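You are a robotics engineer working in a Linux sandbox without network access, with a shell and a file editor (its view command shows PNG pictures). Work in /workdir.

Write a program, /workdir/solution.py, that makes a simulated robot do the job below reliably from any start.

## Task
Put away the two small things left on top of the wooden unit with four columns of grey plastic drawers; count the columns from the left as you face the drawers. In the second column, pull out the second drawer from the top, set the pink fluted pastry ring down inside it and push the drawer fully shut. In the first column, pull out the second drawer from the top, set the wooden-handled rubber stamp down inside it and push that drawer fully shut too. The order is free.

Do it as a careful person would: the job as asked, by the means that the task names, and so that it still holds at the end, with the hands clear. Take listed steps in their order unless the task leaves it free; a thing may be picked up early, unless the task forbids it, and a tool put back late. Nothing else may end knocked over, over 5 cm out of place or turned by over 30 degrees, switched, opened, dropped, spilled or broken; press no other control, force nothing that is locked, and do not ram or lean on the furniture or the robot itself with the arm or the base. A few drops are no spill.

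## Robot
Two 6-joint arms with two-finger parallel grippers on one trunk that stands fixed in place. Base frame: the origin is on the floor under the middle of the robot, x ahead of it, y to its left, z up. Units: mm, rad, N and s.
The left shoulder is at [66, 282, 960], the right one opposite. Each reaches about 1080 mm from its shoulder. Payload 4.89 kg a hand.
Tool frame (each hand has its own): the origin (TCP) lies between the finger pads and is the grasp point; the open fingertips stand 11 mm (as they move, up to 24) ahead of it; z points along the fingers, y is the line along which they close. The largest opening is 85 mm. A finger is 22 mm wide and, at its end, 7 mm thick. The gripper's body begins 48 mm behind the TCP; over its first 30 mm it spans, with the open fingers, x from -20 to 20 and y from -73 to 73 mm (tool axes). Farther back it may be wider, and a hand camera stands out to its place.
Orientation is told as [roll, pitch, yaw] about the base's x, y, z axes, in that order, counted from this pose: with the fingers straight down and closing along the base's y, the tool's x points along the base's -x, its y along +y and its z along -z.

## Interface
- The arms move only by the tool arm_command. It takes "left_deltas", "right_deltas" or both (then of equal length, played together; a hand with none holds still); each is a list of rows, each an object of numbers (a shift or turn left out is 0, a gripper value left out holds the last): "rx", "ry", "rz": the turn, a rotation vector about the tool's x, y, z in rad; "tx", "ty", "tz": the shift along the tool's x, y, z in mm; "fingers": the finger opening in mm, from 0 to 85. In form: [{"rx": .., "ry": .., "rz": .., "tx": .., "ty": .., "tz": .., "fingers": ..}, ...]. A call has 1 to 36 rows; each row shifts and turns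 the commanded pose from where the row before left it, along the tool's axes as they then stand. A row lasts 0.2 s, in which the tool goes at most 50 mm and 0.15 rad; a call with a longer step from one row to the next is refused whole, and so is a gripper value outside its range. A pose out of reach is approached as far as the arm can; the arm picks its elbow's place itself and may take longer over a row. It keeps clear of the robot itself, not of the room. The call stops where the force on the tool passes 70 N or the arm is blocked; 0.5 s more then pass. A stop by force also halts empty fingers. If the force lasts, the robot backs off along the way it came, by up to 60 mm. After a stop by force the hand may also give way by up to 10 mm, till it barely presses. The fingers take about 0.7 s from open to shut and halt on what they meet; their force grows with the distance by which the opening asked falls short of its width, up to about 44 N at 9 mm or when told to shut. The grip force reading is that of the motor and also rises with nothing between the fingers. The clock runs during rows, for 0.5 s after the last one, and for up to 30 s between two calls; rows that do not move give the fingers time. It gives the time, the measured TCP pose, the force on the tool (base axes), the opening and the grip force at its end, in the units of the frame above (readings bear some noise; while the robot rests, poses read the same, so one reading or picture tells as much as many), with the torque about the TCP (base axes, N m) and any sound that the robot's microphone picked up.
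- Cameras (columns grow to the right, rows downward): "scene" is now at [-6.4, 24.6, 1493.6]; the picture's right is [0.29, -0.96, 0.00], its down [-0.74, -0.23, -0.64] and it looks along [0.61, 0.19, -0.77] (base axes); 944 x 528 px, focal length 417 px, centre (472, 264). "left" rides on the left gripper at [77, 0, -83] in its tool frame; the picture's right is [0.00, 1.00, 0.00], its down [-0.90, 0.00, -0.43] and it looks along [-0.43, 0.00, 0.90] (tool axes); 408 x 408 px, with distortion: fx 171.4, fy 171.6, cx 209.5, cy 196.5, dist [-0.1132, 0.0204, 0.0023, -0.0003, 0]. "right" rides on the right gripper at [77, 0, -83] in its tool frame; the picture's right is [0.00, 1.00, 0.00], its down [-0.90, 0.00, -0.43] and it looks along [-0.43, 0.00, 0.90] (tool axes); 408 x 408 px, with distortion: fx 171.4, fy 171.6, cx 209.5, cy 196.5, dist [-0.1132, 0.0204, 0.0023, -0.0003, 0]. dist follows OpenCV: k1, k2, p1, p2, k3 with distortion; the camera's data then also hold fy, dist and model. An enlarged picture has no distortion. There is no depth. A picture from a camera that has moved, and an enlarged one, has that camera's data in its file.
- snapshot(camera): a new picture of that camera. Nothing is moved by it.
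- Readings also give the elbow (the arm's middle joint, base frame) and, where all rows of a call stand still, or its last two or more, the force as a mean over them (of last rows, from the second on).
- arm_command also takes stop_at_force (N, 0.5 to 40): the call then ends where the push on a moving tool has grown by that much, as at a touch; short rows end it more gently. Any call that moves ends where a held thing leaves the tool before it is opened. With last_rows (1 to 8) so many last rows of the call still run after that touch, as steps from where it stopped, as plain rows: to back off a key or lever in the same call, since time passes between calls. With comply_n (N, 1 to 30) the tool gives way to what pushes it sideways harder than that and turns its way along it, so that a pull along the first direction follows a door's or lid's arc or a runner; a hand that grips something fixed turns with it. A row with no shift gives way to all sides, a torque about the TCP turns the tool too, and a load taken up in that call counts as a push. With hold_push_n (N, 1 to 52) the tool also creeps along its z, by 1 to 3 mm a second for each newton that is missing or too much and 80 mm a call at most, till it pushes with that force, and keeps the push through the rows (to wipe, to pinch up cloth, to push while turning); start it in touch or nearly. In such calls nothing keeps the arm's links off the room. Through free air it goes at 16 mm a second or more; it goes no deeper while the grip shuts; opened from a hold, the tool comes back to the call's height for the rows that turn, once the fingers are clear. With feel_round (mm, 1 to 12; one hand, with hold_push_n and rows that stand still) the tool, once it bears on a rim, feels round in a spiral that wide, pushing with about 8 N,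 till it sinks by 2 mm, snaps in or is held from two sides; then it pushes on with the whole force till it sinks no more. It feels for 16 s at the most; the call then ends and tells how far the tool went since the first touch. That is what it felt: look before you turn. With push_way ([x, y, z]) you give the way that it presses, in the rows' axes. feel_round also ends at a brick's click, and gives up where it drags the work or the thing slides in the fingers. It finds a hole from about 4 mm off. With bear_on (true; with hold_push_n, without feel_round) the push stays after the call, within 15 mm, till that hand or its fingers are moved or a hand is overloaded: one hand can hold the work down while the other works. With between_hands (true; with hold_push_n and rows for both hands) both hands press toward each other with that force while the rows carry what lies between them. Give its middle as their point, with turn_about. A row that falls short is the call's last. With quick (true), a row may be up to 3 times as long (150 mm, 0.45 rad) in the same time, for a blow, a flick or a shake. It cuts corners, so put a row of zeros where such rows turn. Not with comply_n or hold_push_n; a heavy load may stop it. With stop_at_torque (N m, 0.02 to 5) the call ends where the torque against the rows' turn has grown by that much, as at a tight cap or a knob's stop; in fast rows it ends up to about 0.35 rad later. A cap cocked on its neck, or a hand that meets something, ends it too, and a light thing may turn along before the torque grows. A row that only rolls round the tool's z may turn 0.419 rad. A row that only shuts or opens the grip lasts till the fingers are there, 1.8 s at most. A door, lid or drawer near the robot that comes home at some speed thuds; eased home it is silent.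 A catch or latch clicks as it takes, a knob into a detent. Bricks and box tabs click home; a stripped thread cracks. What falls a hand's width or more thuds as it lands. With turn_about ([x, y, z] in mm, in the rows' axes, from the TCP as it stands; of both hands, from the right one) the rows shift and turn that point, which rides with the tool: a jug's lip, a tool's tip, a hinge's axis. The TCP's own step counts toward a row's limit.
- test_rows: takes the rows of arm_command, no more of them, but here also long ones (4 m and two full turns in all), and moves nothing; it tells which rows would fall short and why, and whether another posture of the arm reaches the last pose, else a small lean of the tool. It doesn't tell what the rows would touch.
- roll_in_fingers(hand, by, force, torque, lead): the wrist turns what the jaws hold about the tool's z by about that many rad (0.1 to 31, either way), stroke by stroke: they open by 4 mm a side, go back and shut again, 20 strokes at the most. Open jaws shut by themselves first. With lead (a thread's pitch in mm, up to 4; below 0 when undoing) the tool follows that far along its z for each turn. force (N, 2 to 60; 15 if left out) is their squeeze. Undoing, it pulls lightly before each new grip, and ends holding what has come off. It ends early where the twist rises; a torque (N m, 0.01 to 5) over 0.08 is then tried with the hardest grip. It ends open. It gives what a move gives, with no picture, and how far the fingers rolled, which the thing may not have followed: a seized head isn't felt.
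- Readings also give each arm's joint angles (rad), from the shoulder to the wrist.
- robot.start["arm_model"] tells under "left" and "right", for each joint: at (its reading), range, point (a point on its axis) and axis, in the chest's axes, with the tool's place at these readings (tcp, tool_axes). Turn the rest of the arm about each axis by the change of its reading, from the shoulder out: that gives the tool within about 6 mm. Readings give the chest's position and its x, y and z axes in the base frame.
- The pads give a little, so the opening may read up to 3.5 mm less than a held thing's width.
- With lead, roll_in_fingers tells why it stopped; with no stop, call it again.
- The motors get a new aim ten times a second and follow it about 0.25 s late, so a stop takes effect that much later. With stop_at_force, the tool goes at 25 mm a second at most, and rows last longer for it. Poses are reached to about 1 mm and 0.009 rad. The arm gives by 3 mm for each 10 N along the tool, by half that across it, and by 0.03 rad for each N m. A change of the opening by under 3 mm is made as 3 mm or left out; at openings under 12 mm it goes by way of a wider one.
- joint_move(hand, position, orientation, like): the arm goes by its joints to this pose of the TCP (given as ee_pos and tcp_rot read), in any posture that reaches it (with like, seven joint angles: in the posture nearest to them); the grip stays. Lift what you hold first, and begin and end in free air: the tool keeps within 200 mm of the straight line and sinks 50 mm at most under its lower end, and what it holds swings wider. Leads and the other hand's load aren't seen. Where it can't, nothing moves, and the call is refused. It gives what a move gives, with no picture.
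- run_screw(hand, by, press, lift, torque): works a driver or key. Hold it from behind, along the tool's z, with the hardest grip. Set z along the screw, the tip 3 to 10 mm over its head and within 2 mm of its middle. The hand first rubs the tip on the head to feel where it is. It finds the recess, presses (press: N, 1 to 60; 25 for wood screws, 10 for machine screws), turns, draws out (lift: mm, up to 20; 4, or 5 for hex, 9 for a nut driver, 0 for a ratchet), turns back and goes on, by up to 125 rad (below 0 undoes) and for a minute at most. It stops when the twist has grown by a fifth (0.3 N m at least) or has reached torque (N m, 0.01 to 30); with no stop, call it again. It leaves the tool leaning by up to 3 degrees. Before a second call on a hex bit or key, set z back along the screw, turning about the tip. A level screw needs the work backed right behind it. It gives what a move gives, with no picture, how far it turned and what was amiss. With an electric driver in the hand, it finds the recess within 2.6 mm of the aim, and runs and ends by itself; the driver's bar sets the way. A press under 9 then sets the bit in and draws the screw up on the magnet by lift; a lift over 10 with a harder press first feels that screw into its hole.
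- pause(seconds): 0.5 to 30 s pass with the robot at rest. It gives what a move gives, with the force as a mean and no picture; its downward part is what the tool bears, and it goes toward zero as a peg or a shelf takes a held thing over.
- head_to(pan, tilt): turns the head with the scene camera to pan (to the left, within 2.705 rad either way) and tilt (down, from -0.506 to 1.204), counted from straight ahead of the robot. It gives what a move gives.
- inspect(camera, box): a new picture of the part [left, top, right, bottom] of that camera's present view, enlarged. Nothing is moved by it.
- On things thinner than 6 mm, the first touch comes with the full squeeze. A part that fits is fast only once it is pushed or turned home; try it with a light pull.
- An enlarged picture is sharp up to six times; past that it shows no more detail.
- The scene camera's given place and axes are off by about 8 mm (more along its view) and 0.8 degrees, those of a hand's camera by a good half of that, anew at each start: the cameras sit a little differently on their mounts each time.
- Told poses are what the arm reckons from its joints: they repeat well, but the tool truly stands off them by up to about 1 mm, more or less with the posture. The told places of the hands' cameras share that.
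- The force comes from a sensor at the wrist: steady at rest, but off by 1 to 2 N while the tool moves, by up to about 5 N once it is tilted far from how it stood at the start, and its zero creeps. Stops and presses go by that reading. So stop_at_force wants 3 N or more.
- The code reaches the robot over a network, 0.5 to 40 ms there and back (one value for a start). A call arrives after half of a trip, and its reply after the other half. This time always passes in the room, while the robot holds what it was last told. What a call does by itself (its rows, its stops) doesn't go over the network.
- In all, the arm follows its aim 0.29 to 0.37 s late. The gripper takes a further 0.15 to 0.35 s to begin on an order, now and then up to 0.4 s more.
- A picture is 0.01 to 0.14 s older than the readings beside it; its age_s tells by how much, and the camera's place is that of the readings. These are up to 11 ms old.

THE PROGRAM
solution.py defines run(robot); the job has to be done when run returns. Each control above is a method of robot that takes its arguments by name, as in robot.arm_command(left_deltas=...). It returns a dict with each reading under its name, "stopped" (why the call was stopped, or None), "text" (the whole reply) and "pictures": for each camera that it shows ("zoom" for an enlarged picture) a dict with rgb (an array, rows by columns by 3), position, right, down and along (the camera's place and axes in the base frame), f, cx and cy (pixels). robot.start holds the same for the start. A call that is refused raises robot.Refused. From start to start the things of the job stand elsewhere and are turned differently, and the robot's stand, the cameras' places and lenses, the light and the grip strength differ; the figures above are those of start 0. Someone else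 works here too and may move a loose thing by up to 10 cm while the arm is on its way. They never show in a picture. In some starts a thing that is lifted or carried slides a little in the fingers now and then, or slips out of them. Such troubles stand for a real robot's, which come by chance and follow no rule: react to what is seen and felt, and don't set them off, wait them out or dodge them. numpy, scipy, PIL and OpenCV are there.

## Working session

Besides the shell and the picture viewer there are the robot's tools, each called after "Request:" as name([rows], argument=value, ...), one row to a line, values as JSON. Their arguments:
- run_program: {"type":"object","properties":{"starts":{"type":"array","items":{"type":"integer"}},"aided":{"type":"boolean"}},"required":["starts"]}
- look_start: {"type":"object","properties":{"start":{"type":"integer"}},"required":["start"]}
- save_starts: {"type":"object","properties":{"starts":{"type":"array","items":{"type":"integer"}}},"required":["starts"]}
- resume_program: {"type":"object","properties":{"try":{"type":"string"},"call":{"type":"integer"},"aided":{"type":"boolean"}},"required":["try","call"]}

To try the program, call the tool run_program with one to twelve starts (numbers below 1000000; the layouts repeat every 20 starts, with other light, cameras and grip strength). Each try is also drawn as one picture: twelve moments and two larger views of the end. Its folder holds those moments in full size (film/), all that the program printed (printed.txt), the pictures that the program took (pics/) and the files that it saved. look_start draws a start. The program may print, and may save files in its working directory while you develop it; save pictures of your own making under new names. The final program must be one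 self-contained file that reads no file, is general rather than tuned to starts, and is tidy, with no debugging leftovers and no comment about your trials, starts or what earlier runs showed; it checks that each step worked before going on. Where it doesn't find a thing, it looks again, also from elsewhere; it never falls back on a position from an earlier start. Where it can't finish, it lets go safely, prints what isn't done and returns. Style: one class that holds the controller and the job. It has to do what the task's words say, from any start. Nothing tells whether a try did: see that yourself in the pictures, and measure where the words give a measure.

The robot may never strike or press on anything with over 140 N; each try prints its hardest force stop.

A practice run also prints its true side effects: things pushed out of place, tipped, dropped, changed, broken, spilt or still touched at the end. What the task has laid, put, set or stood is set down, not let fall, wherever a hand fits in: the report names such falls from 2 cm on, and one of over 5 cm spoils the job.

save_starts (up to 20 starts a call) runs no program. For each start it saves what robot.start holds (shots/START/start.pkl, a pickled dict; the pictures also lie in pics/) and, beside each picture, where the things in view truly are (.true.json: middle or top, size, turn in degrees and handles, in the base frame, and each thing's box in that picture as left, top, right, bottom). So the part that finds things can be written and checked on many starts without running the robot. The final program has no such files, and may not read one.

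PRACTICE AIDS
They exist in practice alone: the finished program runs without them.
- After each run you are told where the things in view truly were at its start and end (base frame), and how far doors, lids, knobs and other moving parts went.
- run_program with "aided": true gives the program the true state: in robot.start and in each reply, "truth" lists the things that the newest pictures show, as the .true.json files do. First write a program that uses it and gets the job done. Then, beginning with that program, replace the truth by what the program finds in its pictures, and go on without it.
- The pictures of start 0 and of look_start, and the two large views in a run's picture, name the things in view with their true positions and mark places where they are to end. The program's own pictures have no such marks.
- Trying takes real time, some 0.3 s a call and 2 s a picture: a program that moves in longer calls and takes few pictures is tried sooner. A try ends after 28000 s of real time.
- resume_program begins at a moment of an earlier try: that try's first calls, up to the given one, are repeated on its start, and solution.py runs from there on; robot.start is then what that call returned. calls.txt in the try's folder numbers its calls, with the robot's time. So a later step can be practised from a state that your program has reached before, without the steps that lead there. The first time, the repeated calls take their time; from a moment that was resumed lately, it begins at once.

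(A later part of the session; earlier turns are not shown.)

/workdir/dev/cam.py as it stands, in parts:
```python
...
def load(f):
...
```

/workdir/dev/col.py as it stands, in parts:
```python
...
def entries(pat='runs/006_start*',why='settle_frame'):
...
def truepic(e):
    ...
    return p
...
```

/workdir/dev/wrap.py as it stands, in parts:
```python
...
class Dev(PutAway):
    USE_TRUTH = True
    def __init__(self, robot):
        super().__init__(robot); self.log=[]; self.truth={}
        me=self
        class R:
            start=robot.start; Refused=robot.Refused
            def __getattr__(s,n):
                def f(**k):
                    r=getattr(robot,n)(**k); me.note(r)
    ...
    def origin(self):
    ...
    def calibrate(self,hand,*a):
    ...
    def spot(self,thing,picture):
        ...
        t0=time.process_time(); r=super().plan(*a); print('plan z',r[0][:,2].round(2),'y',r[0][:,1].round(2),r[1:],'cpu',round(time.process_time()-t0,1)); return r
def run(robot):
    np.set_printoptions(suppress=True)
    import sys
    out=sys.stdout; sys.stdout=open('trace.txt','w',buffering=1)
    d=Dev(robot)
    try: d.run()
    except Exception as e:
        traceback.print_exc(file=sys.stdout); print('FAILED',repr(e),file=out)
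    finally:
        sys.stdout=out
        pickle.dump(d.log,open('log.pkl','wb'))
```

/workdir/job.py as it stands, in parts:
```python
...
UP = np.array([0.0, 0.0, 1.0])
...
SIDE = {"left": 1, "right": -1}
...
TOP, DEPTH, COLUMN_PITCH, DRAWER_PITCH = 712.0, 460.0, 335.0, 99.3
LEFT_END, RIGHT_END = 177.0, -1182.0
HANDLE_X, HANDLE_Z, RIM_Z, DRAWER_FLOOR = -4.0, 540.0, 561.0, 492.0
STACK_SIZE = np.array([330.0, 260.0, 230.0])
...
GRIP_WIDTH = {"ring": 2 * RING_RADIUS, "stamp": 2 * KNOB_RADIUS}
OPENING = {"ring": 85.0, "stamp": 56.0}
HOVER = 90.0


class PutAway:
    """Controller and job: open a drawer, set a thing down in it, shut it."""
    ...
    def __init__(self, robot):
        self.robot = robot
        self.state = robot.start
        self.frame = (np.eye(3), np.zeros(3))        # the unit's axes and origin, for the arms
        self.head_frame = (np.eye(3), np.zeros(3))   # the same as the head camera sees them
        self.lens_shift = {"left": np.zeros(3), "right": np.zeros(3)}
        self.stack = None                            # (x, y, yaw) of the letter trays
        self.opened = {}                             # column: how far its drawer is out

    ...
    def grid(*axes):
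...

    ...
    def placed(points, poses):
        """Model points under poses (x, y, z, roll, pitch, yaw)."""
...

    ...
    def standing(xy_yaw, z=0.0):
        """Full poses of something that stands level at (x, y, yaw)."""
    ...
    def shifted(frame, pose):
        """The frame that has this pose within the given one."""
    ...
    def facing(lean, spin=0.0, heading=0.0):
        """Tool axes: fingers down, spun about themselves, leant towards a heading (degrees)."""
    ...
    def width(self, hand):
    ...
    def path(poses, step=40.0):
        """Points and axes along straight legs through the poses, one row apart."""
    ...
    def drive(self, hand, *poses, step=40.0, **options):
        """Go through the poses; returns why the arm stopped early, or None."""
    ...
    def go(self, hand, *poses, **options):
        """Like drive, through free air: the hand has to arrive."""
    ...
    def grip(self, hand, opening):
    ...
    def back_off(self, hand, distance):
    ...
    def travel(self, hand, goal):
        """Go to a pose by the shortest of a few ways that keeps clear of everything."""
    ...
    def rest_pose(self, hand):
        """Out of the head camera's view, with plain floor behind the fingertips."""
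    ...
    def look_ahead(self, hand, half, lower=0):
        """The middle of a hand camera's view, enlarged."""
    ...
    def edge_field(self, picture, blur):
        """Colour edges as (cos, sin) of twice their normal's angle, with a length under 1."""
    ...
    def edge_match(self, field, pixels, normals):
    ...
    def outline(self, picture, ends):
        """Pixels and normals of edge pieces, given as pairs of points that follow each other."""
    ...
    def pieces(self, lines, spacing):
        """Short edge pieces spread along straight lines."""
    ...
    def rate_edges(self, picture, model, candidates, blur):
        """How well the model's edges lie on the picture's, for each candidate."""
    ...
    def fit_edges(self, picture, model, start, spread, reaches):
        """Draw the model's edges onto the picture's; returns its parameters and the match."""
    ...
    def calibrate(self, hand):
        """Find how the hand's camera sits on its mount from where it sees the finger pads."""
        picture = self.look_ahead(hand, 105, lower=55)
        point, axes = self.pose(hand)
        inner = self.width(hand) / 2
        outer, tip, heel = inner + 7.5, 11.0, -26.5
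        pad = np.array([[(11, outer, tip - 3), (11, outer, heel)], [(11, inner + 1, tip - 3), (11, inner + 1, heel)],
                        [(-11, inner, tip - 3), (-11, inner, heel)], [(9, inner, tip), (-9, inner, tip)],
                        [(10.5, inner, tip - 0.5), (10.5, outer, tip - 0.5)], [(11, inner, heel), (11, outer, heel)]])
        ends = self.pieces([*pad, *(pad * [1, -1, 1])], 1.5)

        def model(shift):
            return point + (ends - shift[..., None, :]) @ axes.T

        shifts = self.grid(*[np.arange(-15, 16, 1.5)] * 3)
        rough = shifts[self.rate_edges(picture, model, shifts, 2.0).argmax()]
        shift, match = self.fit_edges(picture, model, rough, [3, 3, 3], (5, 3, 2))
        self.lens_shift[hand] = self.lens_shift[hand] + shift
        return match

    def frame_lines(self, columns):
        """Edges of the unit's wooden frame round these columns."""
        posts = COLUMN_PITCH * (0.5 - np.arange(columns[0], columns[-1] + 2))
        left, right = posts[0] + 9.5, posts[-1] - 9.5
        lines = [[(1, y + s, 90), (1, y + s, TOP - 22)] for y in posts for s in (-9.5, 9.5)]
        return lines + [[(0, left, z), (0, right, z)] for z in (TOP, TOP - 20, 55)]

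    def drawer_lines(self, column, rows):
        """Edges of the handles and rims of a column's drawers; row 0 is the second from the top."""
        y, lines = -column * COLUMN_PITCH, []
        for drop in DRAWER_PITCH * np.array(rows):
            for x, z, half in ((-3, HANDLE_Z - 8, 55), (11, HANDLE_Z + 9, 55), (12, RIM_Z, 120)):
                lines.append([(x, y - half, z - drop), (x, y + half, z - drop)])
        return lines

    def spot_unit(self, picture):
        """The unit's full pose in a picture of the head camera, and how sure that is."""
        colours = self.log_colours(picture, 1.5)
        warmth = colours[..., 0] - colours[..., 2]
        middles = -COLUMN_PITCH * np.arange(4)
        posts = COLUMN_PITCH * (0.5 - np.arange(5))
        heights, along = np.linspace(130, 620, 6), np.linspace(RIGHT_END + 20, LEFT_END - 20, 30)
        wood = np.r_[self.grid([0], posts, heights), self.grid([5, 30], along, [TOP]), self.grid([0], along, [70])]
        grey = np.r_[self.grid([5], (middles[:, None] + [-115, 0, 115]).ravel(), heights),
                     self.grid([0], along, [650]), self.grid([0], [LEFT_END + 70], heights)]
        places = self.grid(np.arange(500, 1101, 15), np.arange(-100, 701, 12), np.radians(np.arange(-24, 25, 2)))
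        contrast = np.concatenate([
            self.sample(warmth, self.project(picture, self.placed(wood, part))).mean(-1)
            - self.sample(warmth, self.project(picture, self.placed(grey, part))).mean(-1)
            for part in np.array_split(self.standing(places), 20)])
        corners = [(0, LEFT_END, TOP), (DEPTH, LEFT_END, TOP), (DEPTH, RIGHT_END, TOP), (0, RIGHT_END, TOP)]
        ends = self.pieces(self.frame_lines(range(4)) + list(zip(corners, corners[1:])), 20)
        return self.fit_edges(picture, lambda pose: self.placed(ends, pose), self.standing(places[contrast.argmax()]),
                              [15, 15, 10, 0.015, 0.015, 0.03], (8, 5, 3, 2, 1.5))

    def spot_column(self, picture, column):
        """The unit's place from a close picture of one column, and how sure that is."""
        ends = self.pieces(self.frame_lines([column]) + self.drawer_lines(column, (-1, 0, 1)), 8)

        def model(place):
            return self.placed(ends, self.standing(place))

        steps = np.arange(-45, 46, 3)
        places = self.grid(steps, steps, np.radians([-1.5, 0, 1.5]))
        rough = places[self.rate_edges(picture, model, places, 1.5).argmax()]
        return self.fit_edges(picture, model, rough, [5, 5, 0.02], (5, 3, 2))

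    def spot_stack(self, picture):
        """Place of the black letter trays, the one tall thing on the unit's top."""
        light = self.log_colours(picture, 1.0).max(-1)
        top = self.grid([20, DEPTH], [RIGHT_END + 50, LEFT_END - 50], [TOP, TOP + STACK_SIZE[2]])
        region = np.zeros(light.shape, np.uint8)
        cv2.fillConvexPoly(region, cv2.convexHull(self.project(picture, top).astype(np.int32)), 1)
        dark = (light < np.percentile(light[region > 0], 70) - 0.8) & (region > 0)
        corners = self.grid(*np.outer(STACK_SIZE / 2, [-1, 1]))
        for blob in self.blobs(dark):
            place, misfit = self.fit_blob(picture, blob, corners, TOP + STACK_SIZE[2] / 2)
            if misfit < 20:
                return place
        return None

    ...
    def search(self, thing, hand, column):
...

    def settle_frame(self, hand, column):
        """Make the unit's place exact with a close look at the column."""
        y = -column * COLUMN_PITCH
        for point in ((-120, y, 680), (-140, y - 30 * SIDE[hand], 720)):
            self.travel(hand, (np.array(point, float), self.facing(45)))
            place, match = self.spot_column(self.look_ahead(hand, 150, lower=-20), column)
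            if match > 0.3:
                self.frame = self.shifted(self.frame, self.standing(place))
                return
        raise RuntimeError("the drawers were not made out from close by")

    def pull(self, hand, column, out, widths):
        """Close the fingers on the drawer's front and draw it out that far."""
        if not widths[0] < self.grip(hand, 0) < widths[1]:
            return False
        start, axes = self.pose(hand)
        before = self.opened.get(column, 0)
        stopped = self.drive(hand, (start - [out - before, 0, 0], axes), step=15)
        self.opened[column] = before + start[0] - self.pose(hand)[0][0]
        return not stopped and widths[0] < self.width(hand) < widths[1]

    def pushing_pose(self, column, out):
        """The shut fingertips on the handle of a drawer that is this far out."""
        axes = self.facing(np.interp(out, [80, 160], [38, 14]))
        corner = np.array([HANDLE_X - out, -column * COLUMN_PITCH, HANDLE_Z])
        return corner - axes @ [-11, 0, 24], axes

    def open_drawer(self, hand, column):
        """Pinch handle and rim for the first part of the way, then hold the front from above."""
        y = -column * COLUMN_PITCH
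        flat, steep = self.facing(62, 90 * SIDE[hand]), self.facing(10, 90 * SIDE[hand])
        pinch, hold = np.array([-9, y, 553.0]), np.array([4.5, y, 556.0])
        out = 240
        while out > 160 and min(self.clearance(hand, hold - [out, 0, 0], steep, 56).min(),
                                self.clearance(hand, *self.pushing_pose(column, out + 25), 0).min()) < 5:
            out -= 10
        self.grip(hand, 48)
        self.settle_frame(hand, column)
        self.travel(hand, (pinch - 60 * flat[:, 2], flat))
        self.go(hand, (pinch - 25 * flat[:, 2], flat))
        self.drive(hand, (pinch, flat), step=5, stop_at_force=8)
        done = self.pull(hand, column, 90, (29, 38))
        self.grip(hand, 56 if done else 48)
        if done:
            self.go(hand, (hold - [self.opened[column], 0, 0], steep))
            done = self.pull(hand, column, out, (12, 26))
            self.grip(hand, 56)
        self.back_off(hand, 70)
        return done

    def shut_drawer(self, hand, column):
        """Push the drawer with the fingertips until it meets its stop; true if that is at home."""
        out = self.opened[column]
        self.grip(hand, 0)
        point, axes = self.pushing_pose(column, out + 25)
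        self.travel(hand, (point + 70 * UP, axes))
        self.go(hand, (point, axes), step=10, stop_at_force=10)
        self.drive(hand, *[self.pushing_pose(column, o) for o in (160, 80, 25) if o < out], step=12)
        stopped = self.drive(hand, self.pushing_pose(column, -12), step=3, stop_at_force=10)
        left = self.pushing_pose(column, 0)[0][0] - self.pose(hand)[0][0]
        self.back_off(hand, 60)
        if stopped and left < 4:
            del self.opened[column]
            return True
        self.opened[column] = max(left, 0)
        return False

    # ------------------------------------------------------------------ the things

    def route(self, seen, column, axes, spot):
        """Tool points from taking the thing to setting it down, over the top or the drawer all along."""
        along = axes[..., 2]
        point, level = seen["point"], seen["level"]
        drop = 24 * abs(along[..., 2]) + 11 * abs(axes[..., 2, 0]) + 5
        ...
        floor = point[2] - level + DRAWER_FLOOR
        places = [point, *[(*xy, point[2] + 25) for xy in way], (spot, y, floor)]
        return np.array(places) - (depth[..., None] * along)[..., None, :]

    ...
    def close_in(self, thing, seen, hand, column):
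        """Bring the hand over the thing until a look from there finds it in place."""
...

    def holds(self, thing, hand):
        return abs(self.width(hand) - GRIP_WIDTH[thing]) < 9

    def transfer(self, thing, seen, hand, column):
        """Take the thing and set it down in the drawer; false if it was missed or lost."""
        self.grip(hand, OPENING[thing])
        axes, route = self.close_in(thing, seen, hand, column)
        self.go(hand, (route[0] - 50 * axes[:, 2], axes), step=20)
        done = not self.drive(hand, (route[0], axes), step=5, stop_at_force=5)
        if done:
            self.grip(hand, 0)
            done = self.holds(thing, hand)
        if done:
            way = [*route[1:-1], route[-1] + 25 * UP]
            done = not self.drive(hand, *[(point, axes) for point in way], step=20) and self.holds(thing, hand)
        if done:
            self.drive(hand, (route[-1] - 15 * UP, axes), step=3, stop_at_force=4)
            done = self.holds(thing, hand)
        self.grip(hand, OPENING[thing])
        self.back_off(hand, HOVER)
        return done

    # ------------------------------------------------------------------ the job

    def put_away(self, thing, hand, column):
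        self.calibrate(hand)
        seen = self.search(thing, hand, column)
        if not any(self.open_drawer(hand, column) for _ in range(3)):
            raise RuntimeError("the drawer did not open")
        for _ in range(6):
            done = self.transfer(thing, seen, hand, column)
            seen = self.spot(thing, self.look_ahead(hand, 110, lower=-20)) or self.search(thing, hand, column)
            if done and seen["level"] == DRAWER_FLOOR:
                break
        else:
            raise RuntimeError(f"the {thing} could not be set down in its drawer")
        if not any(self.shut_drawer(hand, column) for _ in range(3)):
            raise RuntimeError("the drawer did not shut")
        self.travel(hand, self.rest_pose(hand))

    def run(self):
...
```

View /tmp/o.png

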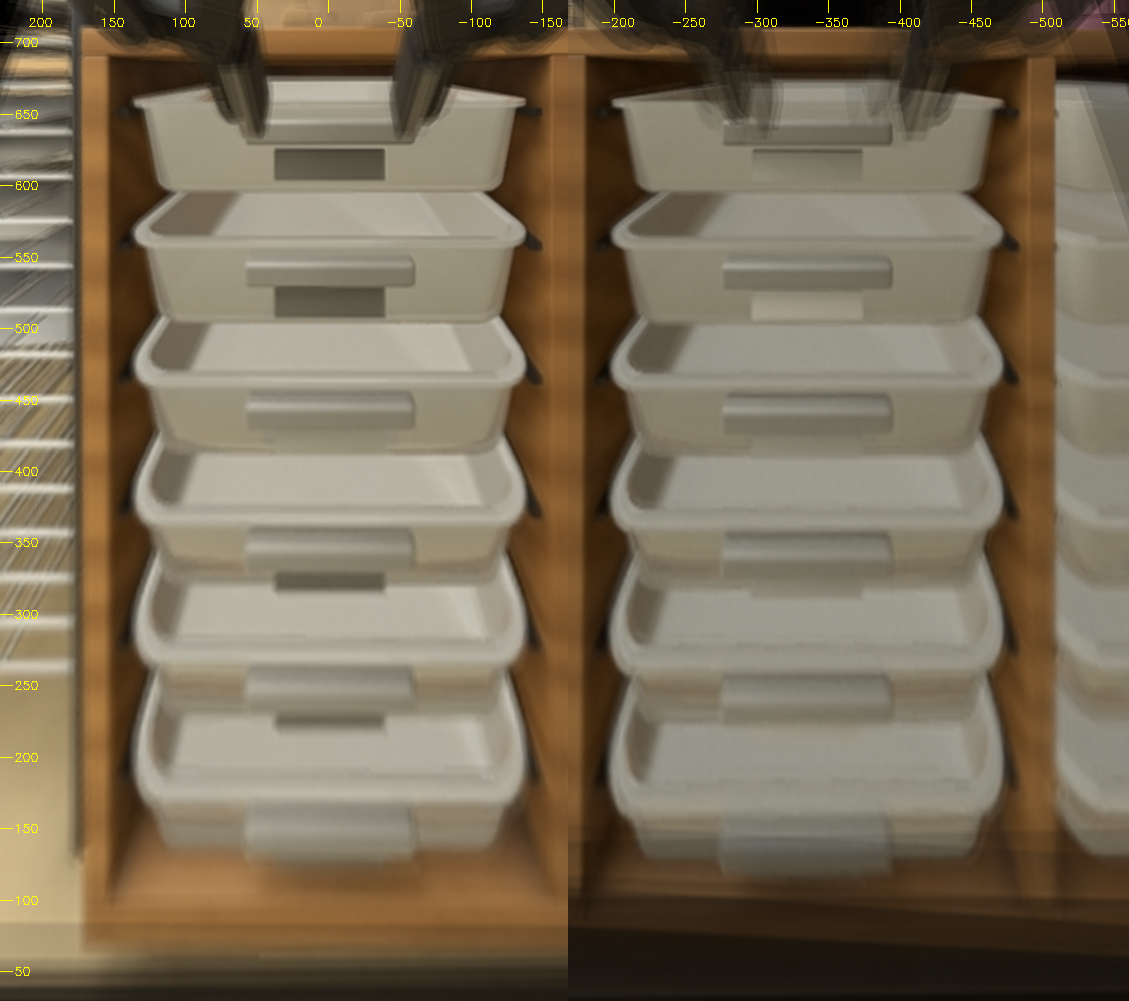

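```bash
cd /workdir && cat > /tmp/a.py <<'EOF'
import sys; sys.path.insert(0,'/workdir/dev')
from col import *
np.set_printoptions(suppress=True,precision=2,linewidth=200)
J=PutAway(Fake)
E=[(truepic(e),1 if e['camera']=='right' else 0) for d,e in entries()]
F=[J.edge_field(p,1.0) for p,c in E]
def score(fn,cs=(0,1)):
    s=[]
    for (p,c),f in zip(E,F):
        if c in cs:
            ends=J.pieces(fn(-335*c),6); s.append(J.edge_match(f,*J.outline(p,ends)).mean())
    return np.mean(s)
def scan(name,fn,vals,cs=(0,1)):
    s=np.array([score(lambda y:fn(y,v),cs) for v in vals]); pk=[i for i in range(1,len(s)-1) if s[i]>=s[i-1] and s[i]>s[i+1] and s[i]>0.15]
    print(name,[(float(vals[i]),round(float(s[i]),2)) for i in pk])
for cs in ((0,),(1,)):
  for s in (1,-1):
    scan(f'post {cs} {s} hi',lambda y,v:[[(5,y+s*v,450),(5,y+s*v,690)]],np.arange(145,190,.5),cs)
    scan(f'post {cs} {s} lo',lambda y,v:[[(5,y+s*v,120),(5,y+s*v,450)]],np.arange(145,190,.5),cs)
scan('top',lambda y,v:[[(5,y-60,v),(5,y+60,v)]],np.arange(680,725,.5))
scan('bottom',lambda y,v:[[(5,y-160,v),(5,y+160,v)]],np.arange(20,110,1))
for r in (-1,0,1,2):
    scan(f'row{r} x0',lambda y,v:[[(0,y-50,v-99.3*r),(0,y+50,v-99.3*r)]],np.arange(485,585,.5))
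    scan(f'row{r} side x5',lambda y,v:[[(5,y+s*70,v-99.3*r),(5,y+s*110,v-99.3*r)] for s in (1,-1)],np.arange(485,585,.5))
EOF
python /tmp/a.py
```

```text
post (0,) 1 hi [(157.5, 0.88), (178.0, 0.84), (180.5, 0.83)]
post (0,) 1 lo [(156.5, 0.81), (179.5, 0.85)]
post (0,) -1 hi [(151.0, 0.41), (158.0, 0.52), (177.0, 0.76)]
post (0,) -1 lo [(155.5, 0.35), (177.0, 0.65)]
post (1,) 1 hi [(159.0, 0.9), (177.5, 0.76)]
post (1,) 1 lo [(159.5, 0.84), (178.0, 0.65)]
post (1,) -1 hi [(151.0, 0.42), (156.0, 0.47), (176.5, 0.81)]
post (1,) -1 lo [(150.5, 0.35), (176.5, 0.67)]
top [(681.5, 0.23), (685.5, 0.35), (692.5, 0.53), (710.5, 0.58)]
bottom [(54.0, 0.35), (70.0, 0.28), (83.0, 0.38), (89.0, 0.34)]
row-1 x0 [(496.0, 0.65), (503.5, 0.44), (527.5, 0.7), (529.5, 0.72), (543.5, 0.57), (560.5, 0.3), (576.0, 0.57)]
row-1 side x5 [(494.5, 0.56), (559.5, 0.23), (568.0, 0.34)]
row0 x0 [(503.5, 0.7), (528.5, 0.63), (541.5, 0.75), (547.5, 0.58), (556.0, 0.54), (562.5, 0.42), (566.0, 0.51)]
row0 side x5 [(499.5, 0.62), (553.0, 0.48), (562.5, 0.56)]
row1 x0 [(510.5, 0.69), (525.5, 0.46), (540.0, 0.71), (549.0, 0.69), (557.5, 0.76), (567.5, 0.46), (570.5, 0.52)]
row1 side x5 [(505.5, 0.62), (553.0, 0.63), (565.0, 0.48)]
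row2 x0 [(515.5, 0.64), (527.0, 0.49), (528.5, 0.49), (538.5, 0.65), (543.0, 0.66), (550.5, 0.65), (554.5, 0.68), (560.5, 0.73), (565.5, 0.58), (570.0, 0.46), (573.5, 0.47), (576.0, 0.47)]
row2 side x5 [(512.5, 0.63), (529.0, 0.58), (552.5, 0.64), (565.5, 0.46)]
```

```bash
cd /workdir && python - <<'EOF'
import re
s=open('job.py').read()
a=s.index('    def frame_lines'); b=s.index('    def spot_unit')
s=s[:a]+'''    def frame_lines(self, columns):
        """Edges of the unit's wooden frame round these columns."""
        posts = COLUMN_PITCH * (0.5 - np.arange(columns[0], columns[-1] + 2))
        left, right = posts[0] + BOARD / 2, posts[-1] - BOARD / 2
        lines = [[(FRONT_X, y + s * BOARD / 2, 90), (FRONT_X, y + s * BOARD / 2, TOP - 22)]
                 for y in posts for s in (-1, 1)]
        return lines + [[(FRONT_X, left, z), (FRONT_X, right, z)] for z in (TOP - 1, TOP - 19.5, 54)]

    def drawer_lines(self, column, rows):
        """Lower edges of the drawers' handles, rims and fronts; row 0 is the second from the top."""
        y, lines = -column * COLUMN_PITCH, []
        for drop in DRAWER_PITCH * np.array(rows):
            for x, z, half in ((-3, 530.5, 55), (5, 553, 110), (19, 488, 100)):
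                lines.append([(x, y - half, z - drop), (x, y + half, z - drop)])
        return lines

'''+s[b:]
s=s.replace('''LEFT_END, RIGHT_END = 177.0, -1182.0
''','''LEFT_END, RIGHT_END, FRONT_X, BOARD = 177.0, -1182.0, 5.0, 18.0
''')
a=s.index('    def spot_column'); b=s.index('    def spot_stack')
s=s[:a]+'''    def spot_column(self, picture, column):
        """The unit's place from a close picture of one column, and how sure that is."""
        handle = np.array([0, -column * COLUMN_PITCH, HANDLE_Z])
        ends = self.pieces(self.frame_lines([column]) + self.drawer_lines(column, (-1, 0, 1)), 8)

        def model(pose):
            return self.placed(ends - handle, pose) + handle

        steps = np.arange(-45, 46, 3)
        poses = self.standing(self.grid(steps, steps, np.radians([-2, 0, 2])))
        rough = poses[self.rate_edges(picture, model, poses, 1.5).argmax()]
        pose, match = self.fit_edges(picture, model, rough, [5, 5, 1, 0.004, 0.004, 0.02], (5, 3, 2))
        return model(pose * [1, 1, 0, 0, 0, 1]), pose, match

'''+s[b:]
s=s.replace('''        return model(pose * [1, 1, 0, 0, 0, 1]), pose, match
''','''        origin = self.placed([-handle], self.standing(pose[[0, 1, 5]]))[0] + handle
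        return np.array([origin[0], origin[1], pose[5]]), match
''')
open('job.py','w').write(s)
EOF
cat > dev/evalcol.py <<'EOF'
import sys; sys.path.insert(0,'/workdir/dev')
from col import *
import time
np.set_printoptions(suppress=True,precision=2,linewidth=200)
J=PutAway(Fake)
pat=sys.argv[1] if len(sys.argv)>1 else 'runs/006_start*'
for d,e in entries(pat):
    if e['origin'] is None: continue
    c=1 if e['camera']=='right' else 0
    t=time.time(); place,m=J.spot_column(e['picture'],c)
    ax,o=J.shifted(e['frame'],J.standing(place)); h=np.array([0,-335*c,0])
    print(d,c,(o+ax@h-e['origin']-h)[:2],round(np.degrees(ax[1,0]),2),round(m,2),round(time.time()-t,1))
EOF
python dev/evalcol.py
```

```text
runs/006_start0 1 [-0.31 -0.93] -0.11 0.56 0.6
runs/006_start0 0 [0.62 2.  ] 0.28 0.63 0.4
runs/006_start1 1 [0.09 2.14] 0.02 0.56 0.4
runs/006_start1 0 [-0.18 -0.71] -0.07 0.6 0.4
runs/006_start12 1 [0.19 2.85] -0.42 0.61 0.4
runs/006_start12 0 [ 0.71 -0.06] -0.04 0.65 0.4
runs/006_start18 1 [-1.24 -0.16] -0.22 0.58 0.5
runs/006_start18 0 [1.25 0.21] -0.25 0.64 0.4
runs/006_start19 1 [-0.6  2.2] -0.46 0.6 0.4
runs/006_start19 0 [ 1.56 -0.91] -0.7 0.69 0.4
runs/006_start2 1 [3.19 2.88] -0.25 0.59 0.5
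runs/006_start2 0 [0.04 1.01] -0.34 0.65 0.5
runs/006_start5 1 [-0.89  0.8 ] -0.0 0.55 0.4
runs/006_start5 0 [2.47 0.31] -0.08 0.64 0.4
runs/006_start9 1 [-1.08  1.15] -0.03 0.59 0.4
runs/006_start9 0 [1.14 2.03] 0.08 0.6 0.4
```

```bash
cd /workdir && cut -c1-200 runs/006_start1/trace.txt | sed 's/array//g'; grep -h "stopped\|grew\|touch" runs/006_start*/trace.txt | awk '{print $2,$4,$5,$6,$7,$8}' | head -40
```

```text
  2s l n9 [329.9 559.8 979.8] F [0.3, -0.8, 0.9] w 85.1  
  6s r n14 [ 329.5 -559.   979.9] F [1.7, 0.3, 0.4] w 85.1  
unit [784.1 324.5   9.9] [-0.46 -0.46  0.15] 0.69 true [770. 328.   0.]
stack [ 203.6 -366.2   96.8]
calibrate right [ 2.5 -2.2  5.3] 0.6346339477383984
  10s r n1 [-456.4 -884.2  979.7] F [1.3, 0.5, 0.2] w 85.1  
spot ring (([  45. , -570.5,  727. ]), ([0., 0., 1.]), 0.85) true (([  50., -568.,  727.]), 0) cpu 0.1
  12s r n1 [-456.4 -884.2  979.8] F [1.3, 0.5, 0.3] w 48.3  
  16s r n18 [-118.1 -334.2  683.3] F [-0.6, -1.1, -1.5] w 48.3  
  17s r n1 [-119.4 -335.4  679.7] F [-0.4, -0.7, -1.2] w 48.3  
column 1 [793.6 337.9   0. ] -3.52 0.46 true [770. 328.   0.]
  21s r n14 [ -62.5 -334.9  581.4] F [0.3, -0.7, -2.4] w 48.3  
  22s r n1 [ -31.2 -335.   564.2] F [-0.1, -0.8, -2.8] w 48.0  
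  23s r n5 [  -8.5 -334.8  553.2] F [-0.4, -0.5, -2.5] w 48.3  
  25s r n1 [  -9.3 -335.1  551.7] F [-4.8, -1.0, -3.1] w 33.6  
  27s r n7 [ -98.  -334.9  551.7] F [0.8, -1.0, -3.7] w 33.6  
  28s r n1 [ -97.9 -334.9  552.9] F [0.2, -0.8, -2.8] w 56.3  
  31s r n8 [ -84.5 -335.1  555.6] F [-0.1, 0.0, -0.5] w 56.3  
  32s r n1 [ -84.8 -334.9  555.6] F [-0.3, 0.6, 0.5] w 19.5  
  35s r n11 [-235.5 -335.   555.8] F [2.6, 0.4, 6.4] w 19.5  
  37s r n1 [-235.9 -335.   555.9] F [-0.6, -0.3, 0.0] w 56.0  
  38s r n3 [-248.2 -334.8  621.8] F [0.0, -0.2, -1.0] w 56.0  
  39s r n1 [-246.9 -334.8  624.8] F [-0.3, -0.4, -0.9] w 56.0  
  41s r n1 [-246.9 -334.8  624.8] F [-0.2, -0.3, -0.7] w 84.8  
plan z [ 0.23  0.11 -0.97] y [-0.42  0.91  0.  ] (-70,) cpu 0.4
  45s r n17 [  25.4 -580.7  828.9] F [-0.6, -0.2, -0.7] w 84.8  
spot ring (([  50. , -567.6,  727. ]), ([0., 0., 1.]), 0.82) true (([  50., -568.,  727.]), 0) cpu 0.1
  46s r n2 [  34.3 -574.4  791.8] F [-0.6, -0.3, 0.3] w 84.8  
  49s r n11 [  46.7 -570.7  742.5] F [-0.3, -0.6, -0.7] w 84.8  
  51s r n1 [  46.5 -570.7  742.8] F [-0.4, -0.7, -0.3] w 61.4  
  58s r n31 [ -72.9 -335.   548.9] F [-0.5, -0.5, -0.2] w 61.4  
  61s r n14 [ -73.8 -336.3  522.9] F [-0.4, -0.2, 0.2] w 61.4 stopped in row 11 (right hand): the force on the tool changed by as much as was asked; the commanded pose now  
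  62s r n1 [ -73.9 -336.3  522.8] F [-0.7, -0.3, -0.6] w 85.1  
  64s r n4 [ -94.8 -346.   609.7] F [-0.3, -0.1, -0.7] w 85.1  
spot ring (([ -69.7, -333.7,  507. ]), ([0., 0., 1.]), 0.67) true (([ -70., -335.,  507.]), 0) cpu 0.1
  66s r n1 [ -94.8 -345.9  609.7] F [-0.4, -0.1, -0.7] w 0.0  
  67s r n5 [-285.4 -335.1  631. ] F [-0.4, 0.0, -0.7] w 0.0  
  71s r n8 [-284.4 -334.5  560.7] F [0.2, 0.4, -0.3] w 0.0  
  76s r n21 [ -53.5 -334.8  551.9] F [-2.7, -0.5, -1.2] w 0.0  
  78s r n13 [ -27.3 -335.1  552.6] F [-1.1, -0.4, -1.2] w 0.0 stopped in row 11 (right hand): the force on the tool changed by as much as was asked; the commanded pose now  
  80s r n3 [ -63.9 -334.8  599.1] F [-0.2, -0.3, -2.0] w 0.0  
  85s r n20 [-441.9 -886.   980.1] F [1.1, 0.5, -0.2] w 0.0  
  85s r n1 [-439.9 -888.8  980. ] F [1.2, 0.4, 0.1] w 0.0  
calibrate left [-6.6  2.6 10.2] 0.6567884059793457
  87s l n1 [-439.7  232.   979.7] F [0.5, -0.2, 1.2] w 85.1  
spot stamp (([ 41.1, -58.1, 774. ]), ([ 0.,  0., -1.]), 0.82) true (([ 47., -56., 774.]), 0) cpu 1.1
  89s l n1 [-439.7  232.   979.7] F [0.4, -0.4, 1.2] w 48.3  
  93s l n13 [-121.5   -0.7  681. ] F [1.1, 1.3, -0.2] w 48.3  
column 0 [786.5 332.2   0. ] 1.8 0.44 true [770. 328.   0.]
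  97s l n14 [-61.5   0.4 581. ] F [2.9, 0.6, -0.5] w 48.3  
  98s l n1 [-30.9  -0.5 564.5] F [2.1, 0.2, -1.0] w 48.3  
  99s l n5 [ -9.9   0.4 553.1] F [2.5, 0.1, -0.1] w 48.3  
  102s l n1 [ -9.5   0.3 552.1] F [2.9, 0.7, -0.3] w 33.6  
  104s l n7 [-98.4   0.4 552.1] F [4.6, -0.5, -3.0] w 33.6  
  106s l n1 [-99.4   0.6 553.1] F [2.8, 0.2, -0.6] w 56.3  
  109s l n8 [-84.2   0.2 556. ] F [0.6, 0.6, -0.1] w 56.3  
  110s l n1 [-84.3   0.2 556.1] F [1.3, 0.5, 0.4] w 19.5  
  113s l n11 [-234.8    0.1  555.9] F [2.0, 0.6, 14.1] w 19.5  
  115s l n1 [-235.2    0.   556.1] F [0.3, 1.2, -0.4] w 57.0  
  117s l n3 [-247.9    0.4  620.8] F [0.1, 0.5, -0.1] w 57.0  
  118s l n1 [-244.9    0.2  625.7] F [0.0, 0.5, 0.0] w 57.0  
  118s l n1 [-244.8    0.2  625.7] F [0.2, 0.5, -0.2] w 57.0  
plan z [ 0.26 -0.02 -0.97] y [0.09 1.   0.  ] (-70,) cpu 1.3
  123s l n14 [ 22.5 -56.1 864.4] F [0.0, 1.4, -0.5] w 57.0  
spot stamp (([ 45. , -56.6, 774. ]), ([ 0.,  0., -1.]), 0.75) true (([ 47., -56., 774.]), 0) cpu 1.0
  125s l n2 [ 32.9 -55.  826.4] F [1.5, 0.4, -0.1] w 57.0  
  128s l n11 [ 46.6 -55.8 777.6] F [0.8, 1.5, 0.3] w 57.0  
  130s l n1 [ 46.7 -55.6 777.7] F [0.9, 1.2, 0.6] w 30.7  
  135s l n23 [-70.1  -0.3 583.6] F [0.5, 0.6, -0.2] w 30.7  
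  138s l n14 [-70.4   0.2 557.8] F [0.5, 1.2, 1.2] w 30.7 stopped in row 11 (left hand): the force on the tool changed by as much as was asked; the commanded pose now l 
  139s l n1 [-71.2   0.2 557.9] F [0.3, 1.3, 0.1] w 56.3  
  141s l n4 [-94.4   2.3 644.8] F [0.1, 1.2, -0.7] w 56.3  
spot stamp (([-72.3,  -0.4, 554. ]), ([ 0.,  0., -1.]), 0.72) true (([-71.,   0., 554.]), 0) cpu 0.5
  143s l n1 [-94.3   2.3 644.8] F [0.0, 1.1, -0.4] w 0.0  
  144s l n5 [-285.     0.   629.8] F [0.4, -0.1, 0.1] w 0.0  
  148s l n7 [-284.9    0.2  560.8] F [0.1, 0.6, 0.5] w 0.0  
  153s l n21 [-52.6  -0.7 552.3] F [-0.7, 0.4, -0.3] w 0.0  
  156s l n13 [-27.2  -0.4 552.9] F [0.5, 1.6, 0.1] w 0.0 stopped in row 11 (left hand): the force on the tool changed by as much as was asked; the commanded pose now l 
  157s l n3 [-64.3   0.3 598.6] F [1.1, 0.7, -1.1] w 0.0  
  161s l n15 [-438.4  230.5  983. ] F [0.1, -1.5, 0.7] w 0.0  
  161s l n1 [-439.5  231.5  980.1] F [0.2, -1.4, 1.2] w 0.0  
r [ -73.6 -336.9 522.7] F
r [ -27.4 -334.8 551.9] F
l [-70.8 0. 557.6] F [0.1,
l [-27.6 -0.4 552.8] F [-2.3,
r [ -73.8 -336.3 522.9] F
r [ -27.3 -335.1 552.6] F
l [-70.4 0.2 557.8] F [0.5,
l [-27.2 -0.4 552.9] F [0.5,
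r [ -73.5 -335.8 522.9] F
r [ -28. -334.5 552.3] F
l [-90.9 0.6 557.6] F [0.4,
l [-27.3 -0.3 552.4] F [-1.2,
r [ -73.4 -336.2 522.6] F
r [ -27.6 -335.4 552.6] F
l [-71.1 0.9 558.5] F [1.2,
l [-27. -0.3 552.8] F [0.2,
r [ -73.5 -336.6 523.3] F
r [ -27.7 -335.3 551.4] F
l [-70.7 0. 558.2] F [1.2,
l [-27.1 -0.1 552.7] F [0.7,
r [ -73.3 -336.9 523. ]
r [ -27.4 -335.8 552.1] F
l [-71.6 0.7 551.4] F [-0.7,
l [-27.3 0.2 553.2] F [-1.6,
r [ -73.2 -336.3 522.5] F
r [ -27.3 -335.2 552.5] F
l [-71.5 1.1 558.5] F [1.2,
l [-27.5 0. 552.6] F [0.4,
r [ -73.5 -336. 522.5] F
r [ -27. -334.9 551.8] F
l [-70.1 0.3 558. ] F
l [-27.2 0.7 551.6] F [-3.6,
```

```bash
cd /workdir && cat dev/base.py | head -40; cat > dev/cover.py <<'EOF'
import sys,json,pickle; sys.path.insert(0,'/workdir')
from job import *
from multiprocessing import Pool
np.set_printoptions(suppress=True,precision=0,linewidth=200)
def setup(n):
    class R: start=pickle.load(open(f'/workdir/shots/{n}/start.pkl','rb'))
    J=PutAway(R)
    import glob
    T={}
    for f in glob.glob(f'/workdir/shots/{n}/pics/*.true.json'):
        d=json.load(open(f)); d=d if isinstance(d,list) else d.get('things',d)
        for t in d: T[t['name']]=t
    h=T['first column fifth drawer']['handles'][0]; o=np.array([round(h[0],-1),h[1],0.0])
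    J.frame=(np.eye(3),o); J.stack=np.array([203,-363,np.radians(-82)])
    return J,T,o
if __name__=='__main__':
    for n in range(20):
        J,T,o=setup(n)
        print(n,o,[ (k[:6],np.array(T[k]['centre'])-o) for k in ('fluted pastry cutter','rubber stamp') if k in T])
EOF
python dev/cover.py; nproc
```

```text
import numpy as np, pickle
from scipy.spatial.transform import Rotation as Rot
DOWN = np.diag([-1.0, 1.0, -1.0])
def ori(roll=0, pitch=0, yaw=0):
    return Rot.from_euler('xyz', [roll, pitch, yaw]).as_matrix() @ DOWN
def frame(z, y):
    z=np.array(z,float); z/=np.linalg.norm(z); y=np.array(y,float); y-=z*(y@z); y/=np.linalg.norm(y)
    return np.column_stack([np.cross(y,z),y,z])
class B:
    def __init__(s, robot):
        s.r=robot; s.st=robot.start; s.n=0
    def pose(s,h):
        return np.array(s.st[h+'_ee_pos'],float), ori(*s.st[h+'_tcp_rot'])
    def rows(s,h,wps,step=45,turn=0.14,fingers=None):
        p,R=s.pose(h); rows=[]
        for (q,Q) in wps:
            q=np.array(q,float); Q=R if Q is None else Q
            rv=Rot.from_matrix(R.T@Q).as_rotvec()
            n=max(1,int(np.ceil(max(np.linalg.norm(q-p)/step,np.linalg.norm(rv)/turn))))
            d=(q-p)/n; dr=rv/n
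            for i in range(n):
                t=R.T@d
                row=dict(tx=t[0],ty=t[1],tz=t[2],rx=dr[0],ry=dr[1],rz=dr[2])
                row={k:float(v) for k,v in row.items()}
                if fingers is not None: row['fingers']=fingers
                rows.append(row); R=R@Rot.from_rotvec(dr).as_matrix()
            p=q
        return rows
    def go(s,h,*wps,step=45,turn=0.14,fingers=None,**kw):
        rows=s.rows(h,wps,step,turn,fingers)
        for i in range(0,len(rows),36):
            s.st=s.r.arm_command(**{h+'_deltas':rows[i:i+36]},**kw)
            if s.st['stopped']: break
        s.show(h)
        return s.st
    def show(s,h):
        st=s.st
        print(h,'t',st['time'],st[h+'_ee_pos'],st[h+'_tcp_rot'],'F',st[h+'_force'],'T',st[h+'_wrist_torque'],'w',st[h+'_width'],st[h+'_finger_force'],'q',st[h+'_joint angles'],'stopped:',st['stopped'])
    def grip(s,h,w):
        s.st=s.r.arm_command(**{h+'_deltas':[dict(fingers=w)]}); s.show(h)
0 [770. 278.   0.] [('fluted', array([  50., -568.,  727.])), ('rubber', array([ 53.,  25., 751.]))]
1 [770. 328.   0.] [('fluted', array([  50., -568.,  727.])), ('rubber', array([ 47., -56., 751.]))]
2 [770. 178.   0.] [('fluted', array([  50., -568.,  727.])), ('rubber', array([ 230., -107.,  751.]))]
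3 [720. 278.   0.] [('fluted', array([  50., -568.,  727.])), ('rubber', array([ 142., -109.,  751.]))]
4 [720. 328.   0.] [('fluted', array([  50., -568.,  727.])), ('rubber', array([ 64., -56., 751.]))]
5 [770. 278.   0.] [('fluted', array([  50., -568.,  727.])), ('rubber', array([ 244., -132.,  751.]))]
6 [720. 228.   0.] [('fluted', array([  50., -568.,  727.])), ('rubber', array([  60., -129.,  751.]))]
7 [820. 278.   0.] [('fluted', array([  50., -568.,  727.])), ('rubber', array([  75., -118.,  751.]))]
8 [770. 228.   0.] [('fluted', array([  50., -568.,  727.])), ('rubber', array([  27., -149.,  751.]))]
9 [720. 378.   0.] [('fluted', array([  50., -568.,  727.])), ('rubber', array([ 39.,   8., 751.]))]
10 [820. 278.   0.] [('fluted', array([  50., -568.,  727.])), ('rubber', array([  37., -104.,  751.]))]
11 [720. 178.   0.] [('fluted', array([  50., -568.,  727.])), ('rubber', array([  67., -126.,  751.]))]
12 [870. 328.   0.] [('fluted', array([  50., -568.,  727.])), ('rubber', array([  84., -127.,  751.]))]
13 [820. 328.   0.] [('fluted', array([  50., -568.,  727.])), ('rubber', array([  59., -110.,  751.]))]
14 [720. 328.   0.] [('fluted', array([  50., -568.,  727.])), ('rubber', array([ 33.,  28., 751.]))]
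15 [820. 378.   0.] [('fluted', array([  50., -568.,  727.])), ('rubber', array([ 106., -115.,  751.]))]
16 [820. 228.   0.] [('fluted', array([  50., -568.,  727.])), ('rubber', array([ 27., -59., 751.]))]
17 [720. 278.   0.] [('fluted', array([  50., -568.,  727.])), ('rubber', array([ 30., -57., 751.]))]
18 [820. 278.   0.] [('fluted', array([  50., -568.,  727.])), ('rubber', array([ 198., -117.,  751.]))]
19 [670. 228.   0.] [('fluted', array([  50., -568.,  727.])), ('rubber', array([ 47., -65., 751.]))]
2
```

```bash
cd /workdir && cp job.py dev/job_v1.py && python - <<'EOF'
s=open('job.py').read()
def rep(a,b):
    global s
    assert s.count(a)==1,(s.count(a),a)
    s=s.replace(a,b)
def between(a,b,new):
    global s
    i=s.index(a); j=s.index(b,i); s=s[:i]+new+s[j:]

rep('''        self.stack = None                            # (x, y, yaw) of the letter trays
''','''        self.overview = None                         # the head camera's whole picture
        self.stack = None                            # (x, y, yaw) of the letter trays
''')
rep('''        shifts = self.grid(*[np.arange(-15, 16, 1.5)] * 3)
''','''        across = np.arange(-18, 19, 1.5)
        shifts = self.grid(across, across, np.arange(-26, 27, 2))
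''')
rep('''        self.lens_shift[hand] = self.lens_shift[hand] + shift
        return match
''','''        if match > 0.4:
            self.lens_shift[hand] = self.lens_shift[hand] + shift
        return match
''')
rep('''        steps = np.arange(-45, 46, 3)
        poses = self.standing(self.grid(steps, steps, np.radians([-2, 0, 2])))
''','''        steps = np.arange(-63, 64, 3)
        poses = self.standing(self.grid(steps, steps, np.radians([-2, 0, 2])))
''')
between('    def settle_frame','    def pull','''    def pushing_pose(self, column, out):
        """The shut fingertips on the handle of a drawer that is this far out."""
        axes = self.facing(np.interp(out, [80, 160], [38, 14]))
        corner = np.array([HANDLE_X - out, -column * COLUMN_PITCH, HANDLE_Z])
        return corner - axes @ [-11, 0, 24], axes

    def press_home(self, hand, column):
        """Ease the drawer onto its stop; returns how far out it was felt to halt, or None."""
        stopped = self.drive(hand, self.pushing_pose(column, -15), step=3, stop_at_force=10)
        out = self.pushing_pose(column, 0)[0][0] - self.pose(hand)[0][0]
        self.back_off(hand, 60)
        return out if stopped else None

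    def settle_frame(self, hand, column):
        """Make the unit's place exact with a close look at the column and a touch of the handle."""
        y = -column * COLUMN_PITCH
        for point in ((-120, y, 680), (-140, y - 30 * SIDE[hand], 720), (-110, y, 700)):
            self.grip(hand, 48)
            self.travel(hand, (np.array(point, float), self.facing(45)))
            place, match = self.spot_column(self.look_ahead(hand, 150, lower=-20), column)
            if match < 0.35:
                continue
            self.frame = self.shifted(self.frame, self.standing(place))
            self.grip(hand, 0)
            self.travel(hand, self.pushing_pose(column, 20))
            out = self.press_home(hand, column)
            if out is not None and out < 12:
                self.frame = self.shifted(self.frame, self.standing([-out, 0, 0]))
                return
        raise RuntimeError("its drawer was not made out from close by")

''')
between('''    def pushing_pose(self, column, out):
        """The shut fingertips on the handle of a drawer that is this far out."""
        axes = self.facing(np.interp(out, [80, 160], [38, 14]))
        corner = np.array([HANDLE_X - out, -column * COLUMN_PITCH, HANDLE_Z])
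        return corner - axes @ [-11, 0, 24], axes

    def open_drawer''','    def open_drawer','')
rep('''        self.grip(hand, 48)
        self.settle_frame(hand, column)
        self.travel(hand, (pinch''','''        self.grip(hand, 48)
        self.travel(hand, (pinch''')
rep('''        self.back_off(hand, 70)
        return done
''','''        self.back_off(hand, 70)
        if not done:
            self.shut_drawer(hand, column)
        return done
''')
between('    def shut_drawer','    # ------------------------------------------------------------------ the things','''    def shut_drawer(self, hand, column):
        """Push the drawer with the fingertips until it meets its stop; true if that is at home."""
        out = self.opened.setdefault(column, 0)
        self.grip(hand, 0)
        point, axes = self.pushing_pose(column, out + 25)
        self.travel(hand, (point + 70 * UP, axes))
        if self.drive(hand, (point, axes), step=10, stop_at_force=10):
            self.back_off(hand, 60)
            self.opened[column] += 30
            return False
        self.drive(hand, *[self.pushing_pose(column, o) for o in (160, 80, 25) if o < out], step=12)
        left = self.press_home(hand, column)
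        if left is not None and left < 2.5:
            del self.opened[column]
            return True
        self.opened[column] = out if left is None else left
        return False

''')
between('    def holds','def run(robot)','''    def holds(self, thing, hand):
        return abs(self.width(hand) - GRIP_WIDTH[thing]) < 9

    def set_down(self, thing, hand, height):
        """Lower the hand till the thing touches, as it should with the TCP at this height."""
        for _ in range(3):
            point, axes = self.pose(hand)
            self.drive(hand, (np.r_[point[:2], height - 15], axes), step=4, stop_at_force=4)
            reached = self.pose(hand)[0][2]
            if not self.holds(thing, hand):
                return False
            if reached < height + 3 or reached > point[2] - 3:
                break
        return reached < height + 30

    def transfer(self, thing, seen, hand, column):
        """Take the thing and set it down in the drawer; false if it was missed or lost."""
        self.grip(hand, OPENING[thing])
        axes, route = self.close_in(thing, seen, hand, column)
        self.go(hand, (route[0] - 50 * axes[:, 2], axes), step=20)
        done = False
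        if not self.drive(hand, (route[0], axes), step=5, stop_at_force=5):
            self.grip(hand, 0)
            if self.holds(thing, hand):
                way = [*route[1:-1], route[-1] + LIFT * UP]
                self.drive(hand, *[(point, axes) for point in way], step=20)
                done = self.holds(thing, hand) and self.set_down(thing, hand, route[-1][2])
            self.grip(hand, OPENING[thing])
        self.back_off(hand, HOVER)
        return done

    # ------------------------------------------------------------------ the job

    def stow(self, thing, seen, hand, column):
        """Go on until the thing has been set down and is seen to be in the open drawer."""
        for _ in range(8):
            done = self.transfer(thing, seen, hand, column)
            seen = (self.spot(thing, self.look_ahead(hand, 110, lower=-20))
                    or self.search(thing, hand, column))
            if done and seen["level"] == DRAWER_FLOOR:
                return
        raise RuntimeError("it could not be set down in its drawer")

    def put_away(self, thing, hand, column):
        self.calibrate(hand)
        seen = self.search(thing, hand, column)
        self.settle_frame(hand, column)
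        if not any(self.open_drawer(hand, column) for _ in range(3)):
            raise RuntimeError("its drawer did not open")
        self.stow(thing, seen, hand, column)

    def leave_drawer(self, hand, column):
        if column in self.opened and not any(self.shut_drawer(hand, column) for _ in range(3)):
            raise RuntimeError("it did not come home")

    def withdraw(self, hand):
        self.travel(hand, self.rest_pose(hand))

    def let_go(self, thing, hand):
        """Set down the thing if the hand still has it, and open the fingers."""
        if self.holds(thing, hand):
            self.set_down(thing, hand, DRAWER_FLOOR + 25)
        if self.width(hand) > 5:
            self.grip(hand, max(self.width(hand), OPENING[thing]))

    def attempt(self, missing, step, *arguments):
        """Do a step; if it fails, say what is left undone and why."""
        try:
            step(*arguments)
        except (RuntimeError, self.robot.Refused) as trouble:
            print(f"Not done: {missing}: {trouble}")
            return False
        return True

    def run(self):
        if not self.attempt("putting the ring and the stamp away", self.survey):
            return
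        for thing, hand, column in self.JOBS:
            if not self.attempt(f"putting the {thing} away", self.put_away, thing, hand, column):
                self.attempt(f"letting go with the {hand} hand", self.let_go, thing, hand)
            self.attempt(f"shutting the {thing}'s drawer", self.leave_drawer, hand, column)
            self.attempt(f"withdrawing the {hand} hand", self.withdraw, hand)


''')
rep("HOVER = 90.0\n","LIFT, HOVER = 30.0, 90.0\n")
rep("(*xy, point[2] + 25)","(*xy, point[2] + LIFT)")
open('job.py','w').write(s)
w=open('dev/wrap.py').read()
w=w.replace('USE_TRUTH = True','USE_TRUTH = False')
w=w.replace("def run(robot):","""    def attempt(self,missing,step,*a):
        ok=super().attempt(missing,step,*a)
        if not ok: print('NOT DONE',missing,file=self.out)
        return ok
    def press_home(self,*a):
        r=super().press_home(*a); print('press_home',r); return r
def run(robot):""").replace("d=Dev(robot)","d=Dev(robot); d.out=out")
open('dev/wrap.py','w').write(w)
EOF
cat job.py dev/wrap.py > solution.py && python -c "import solution"
```

```text
(no output)
```

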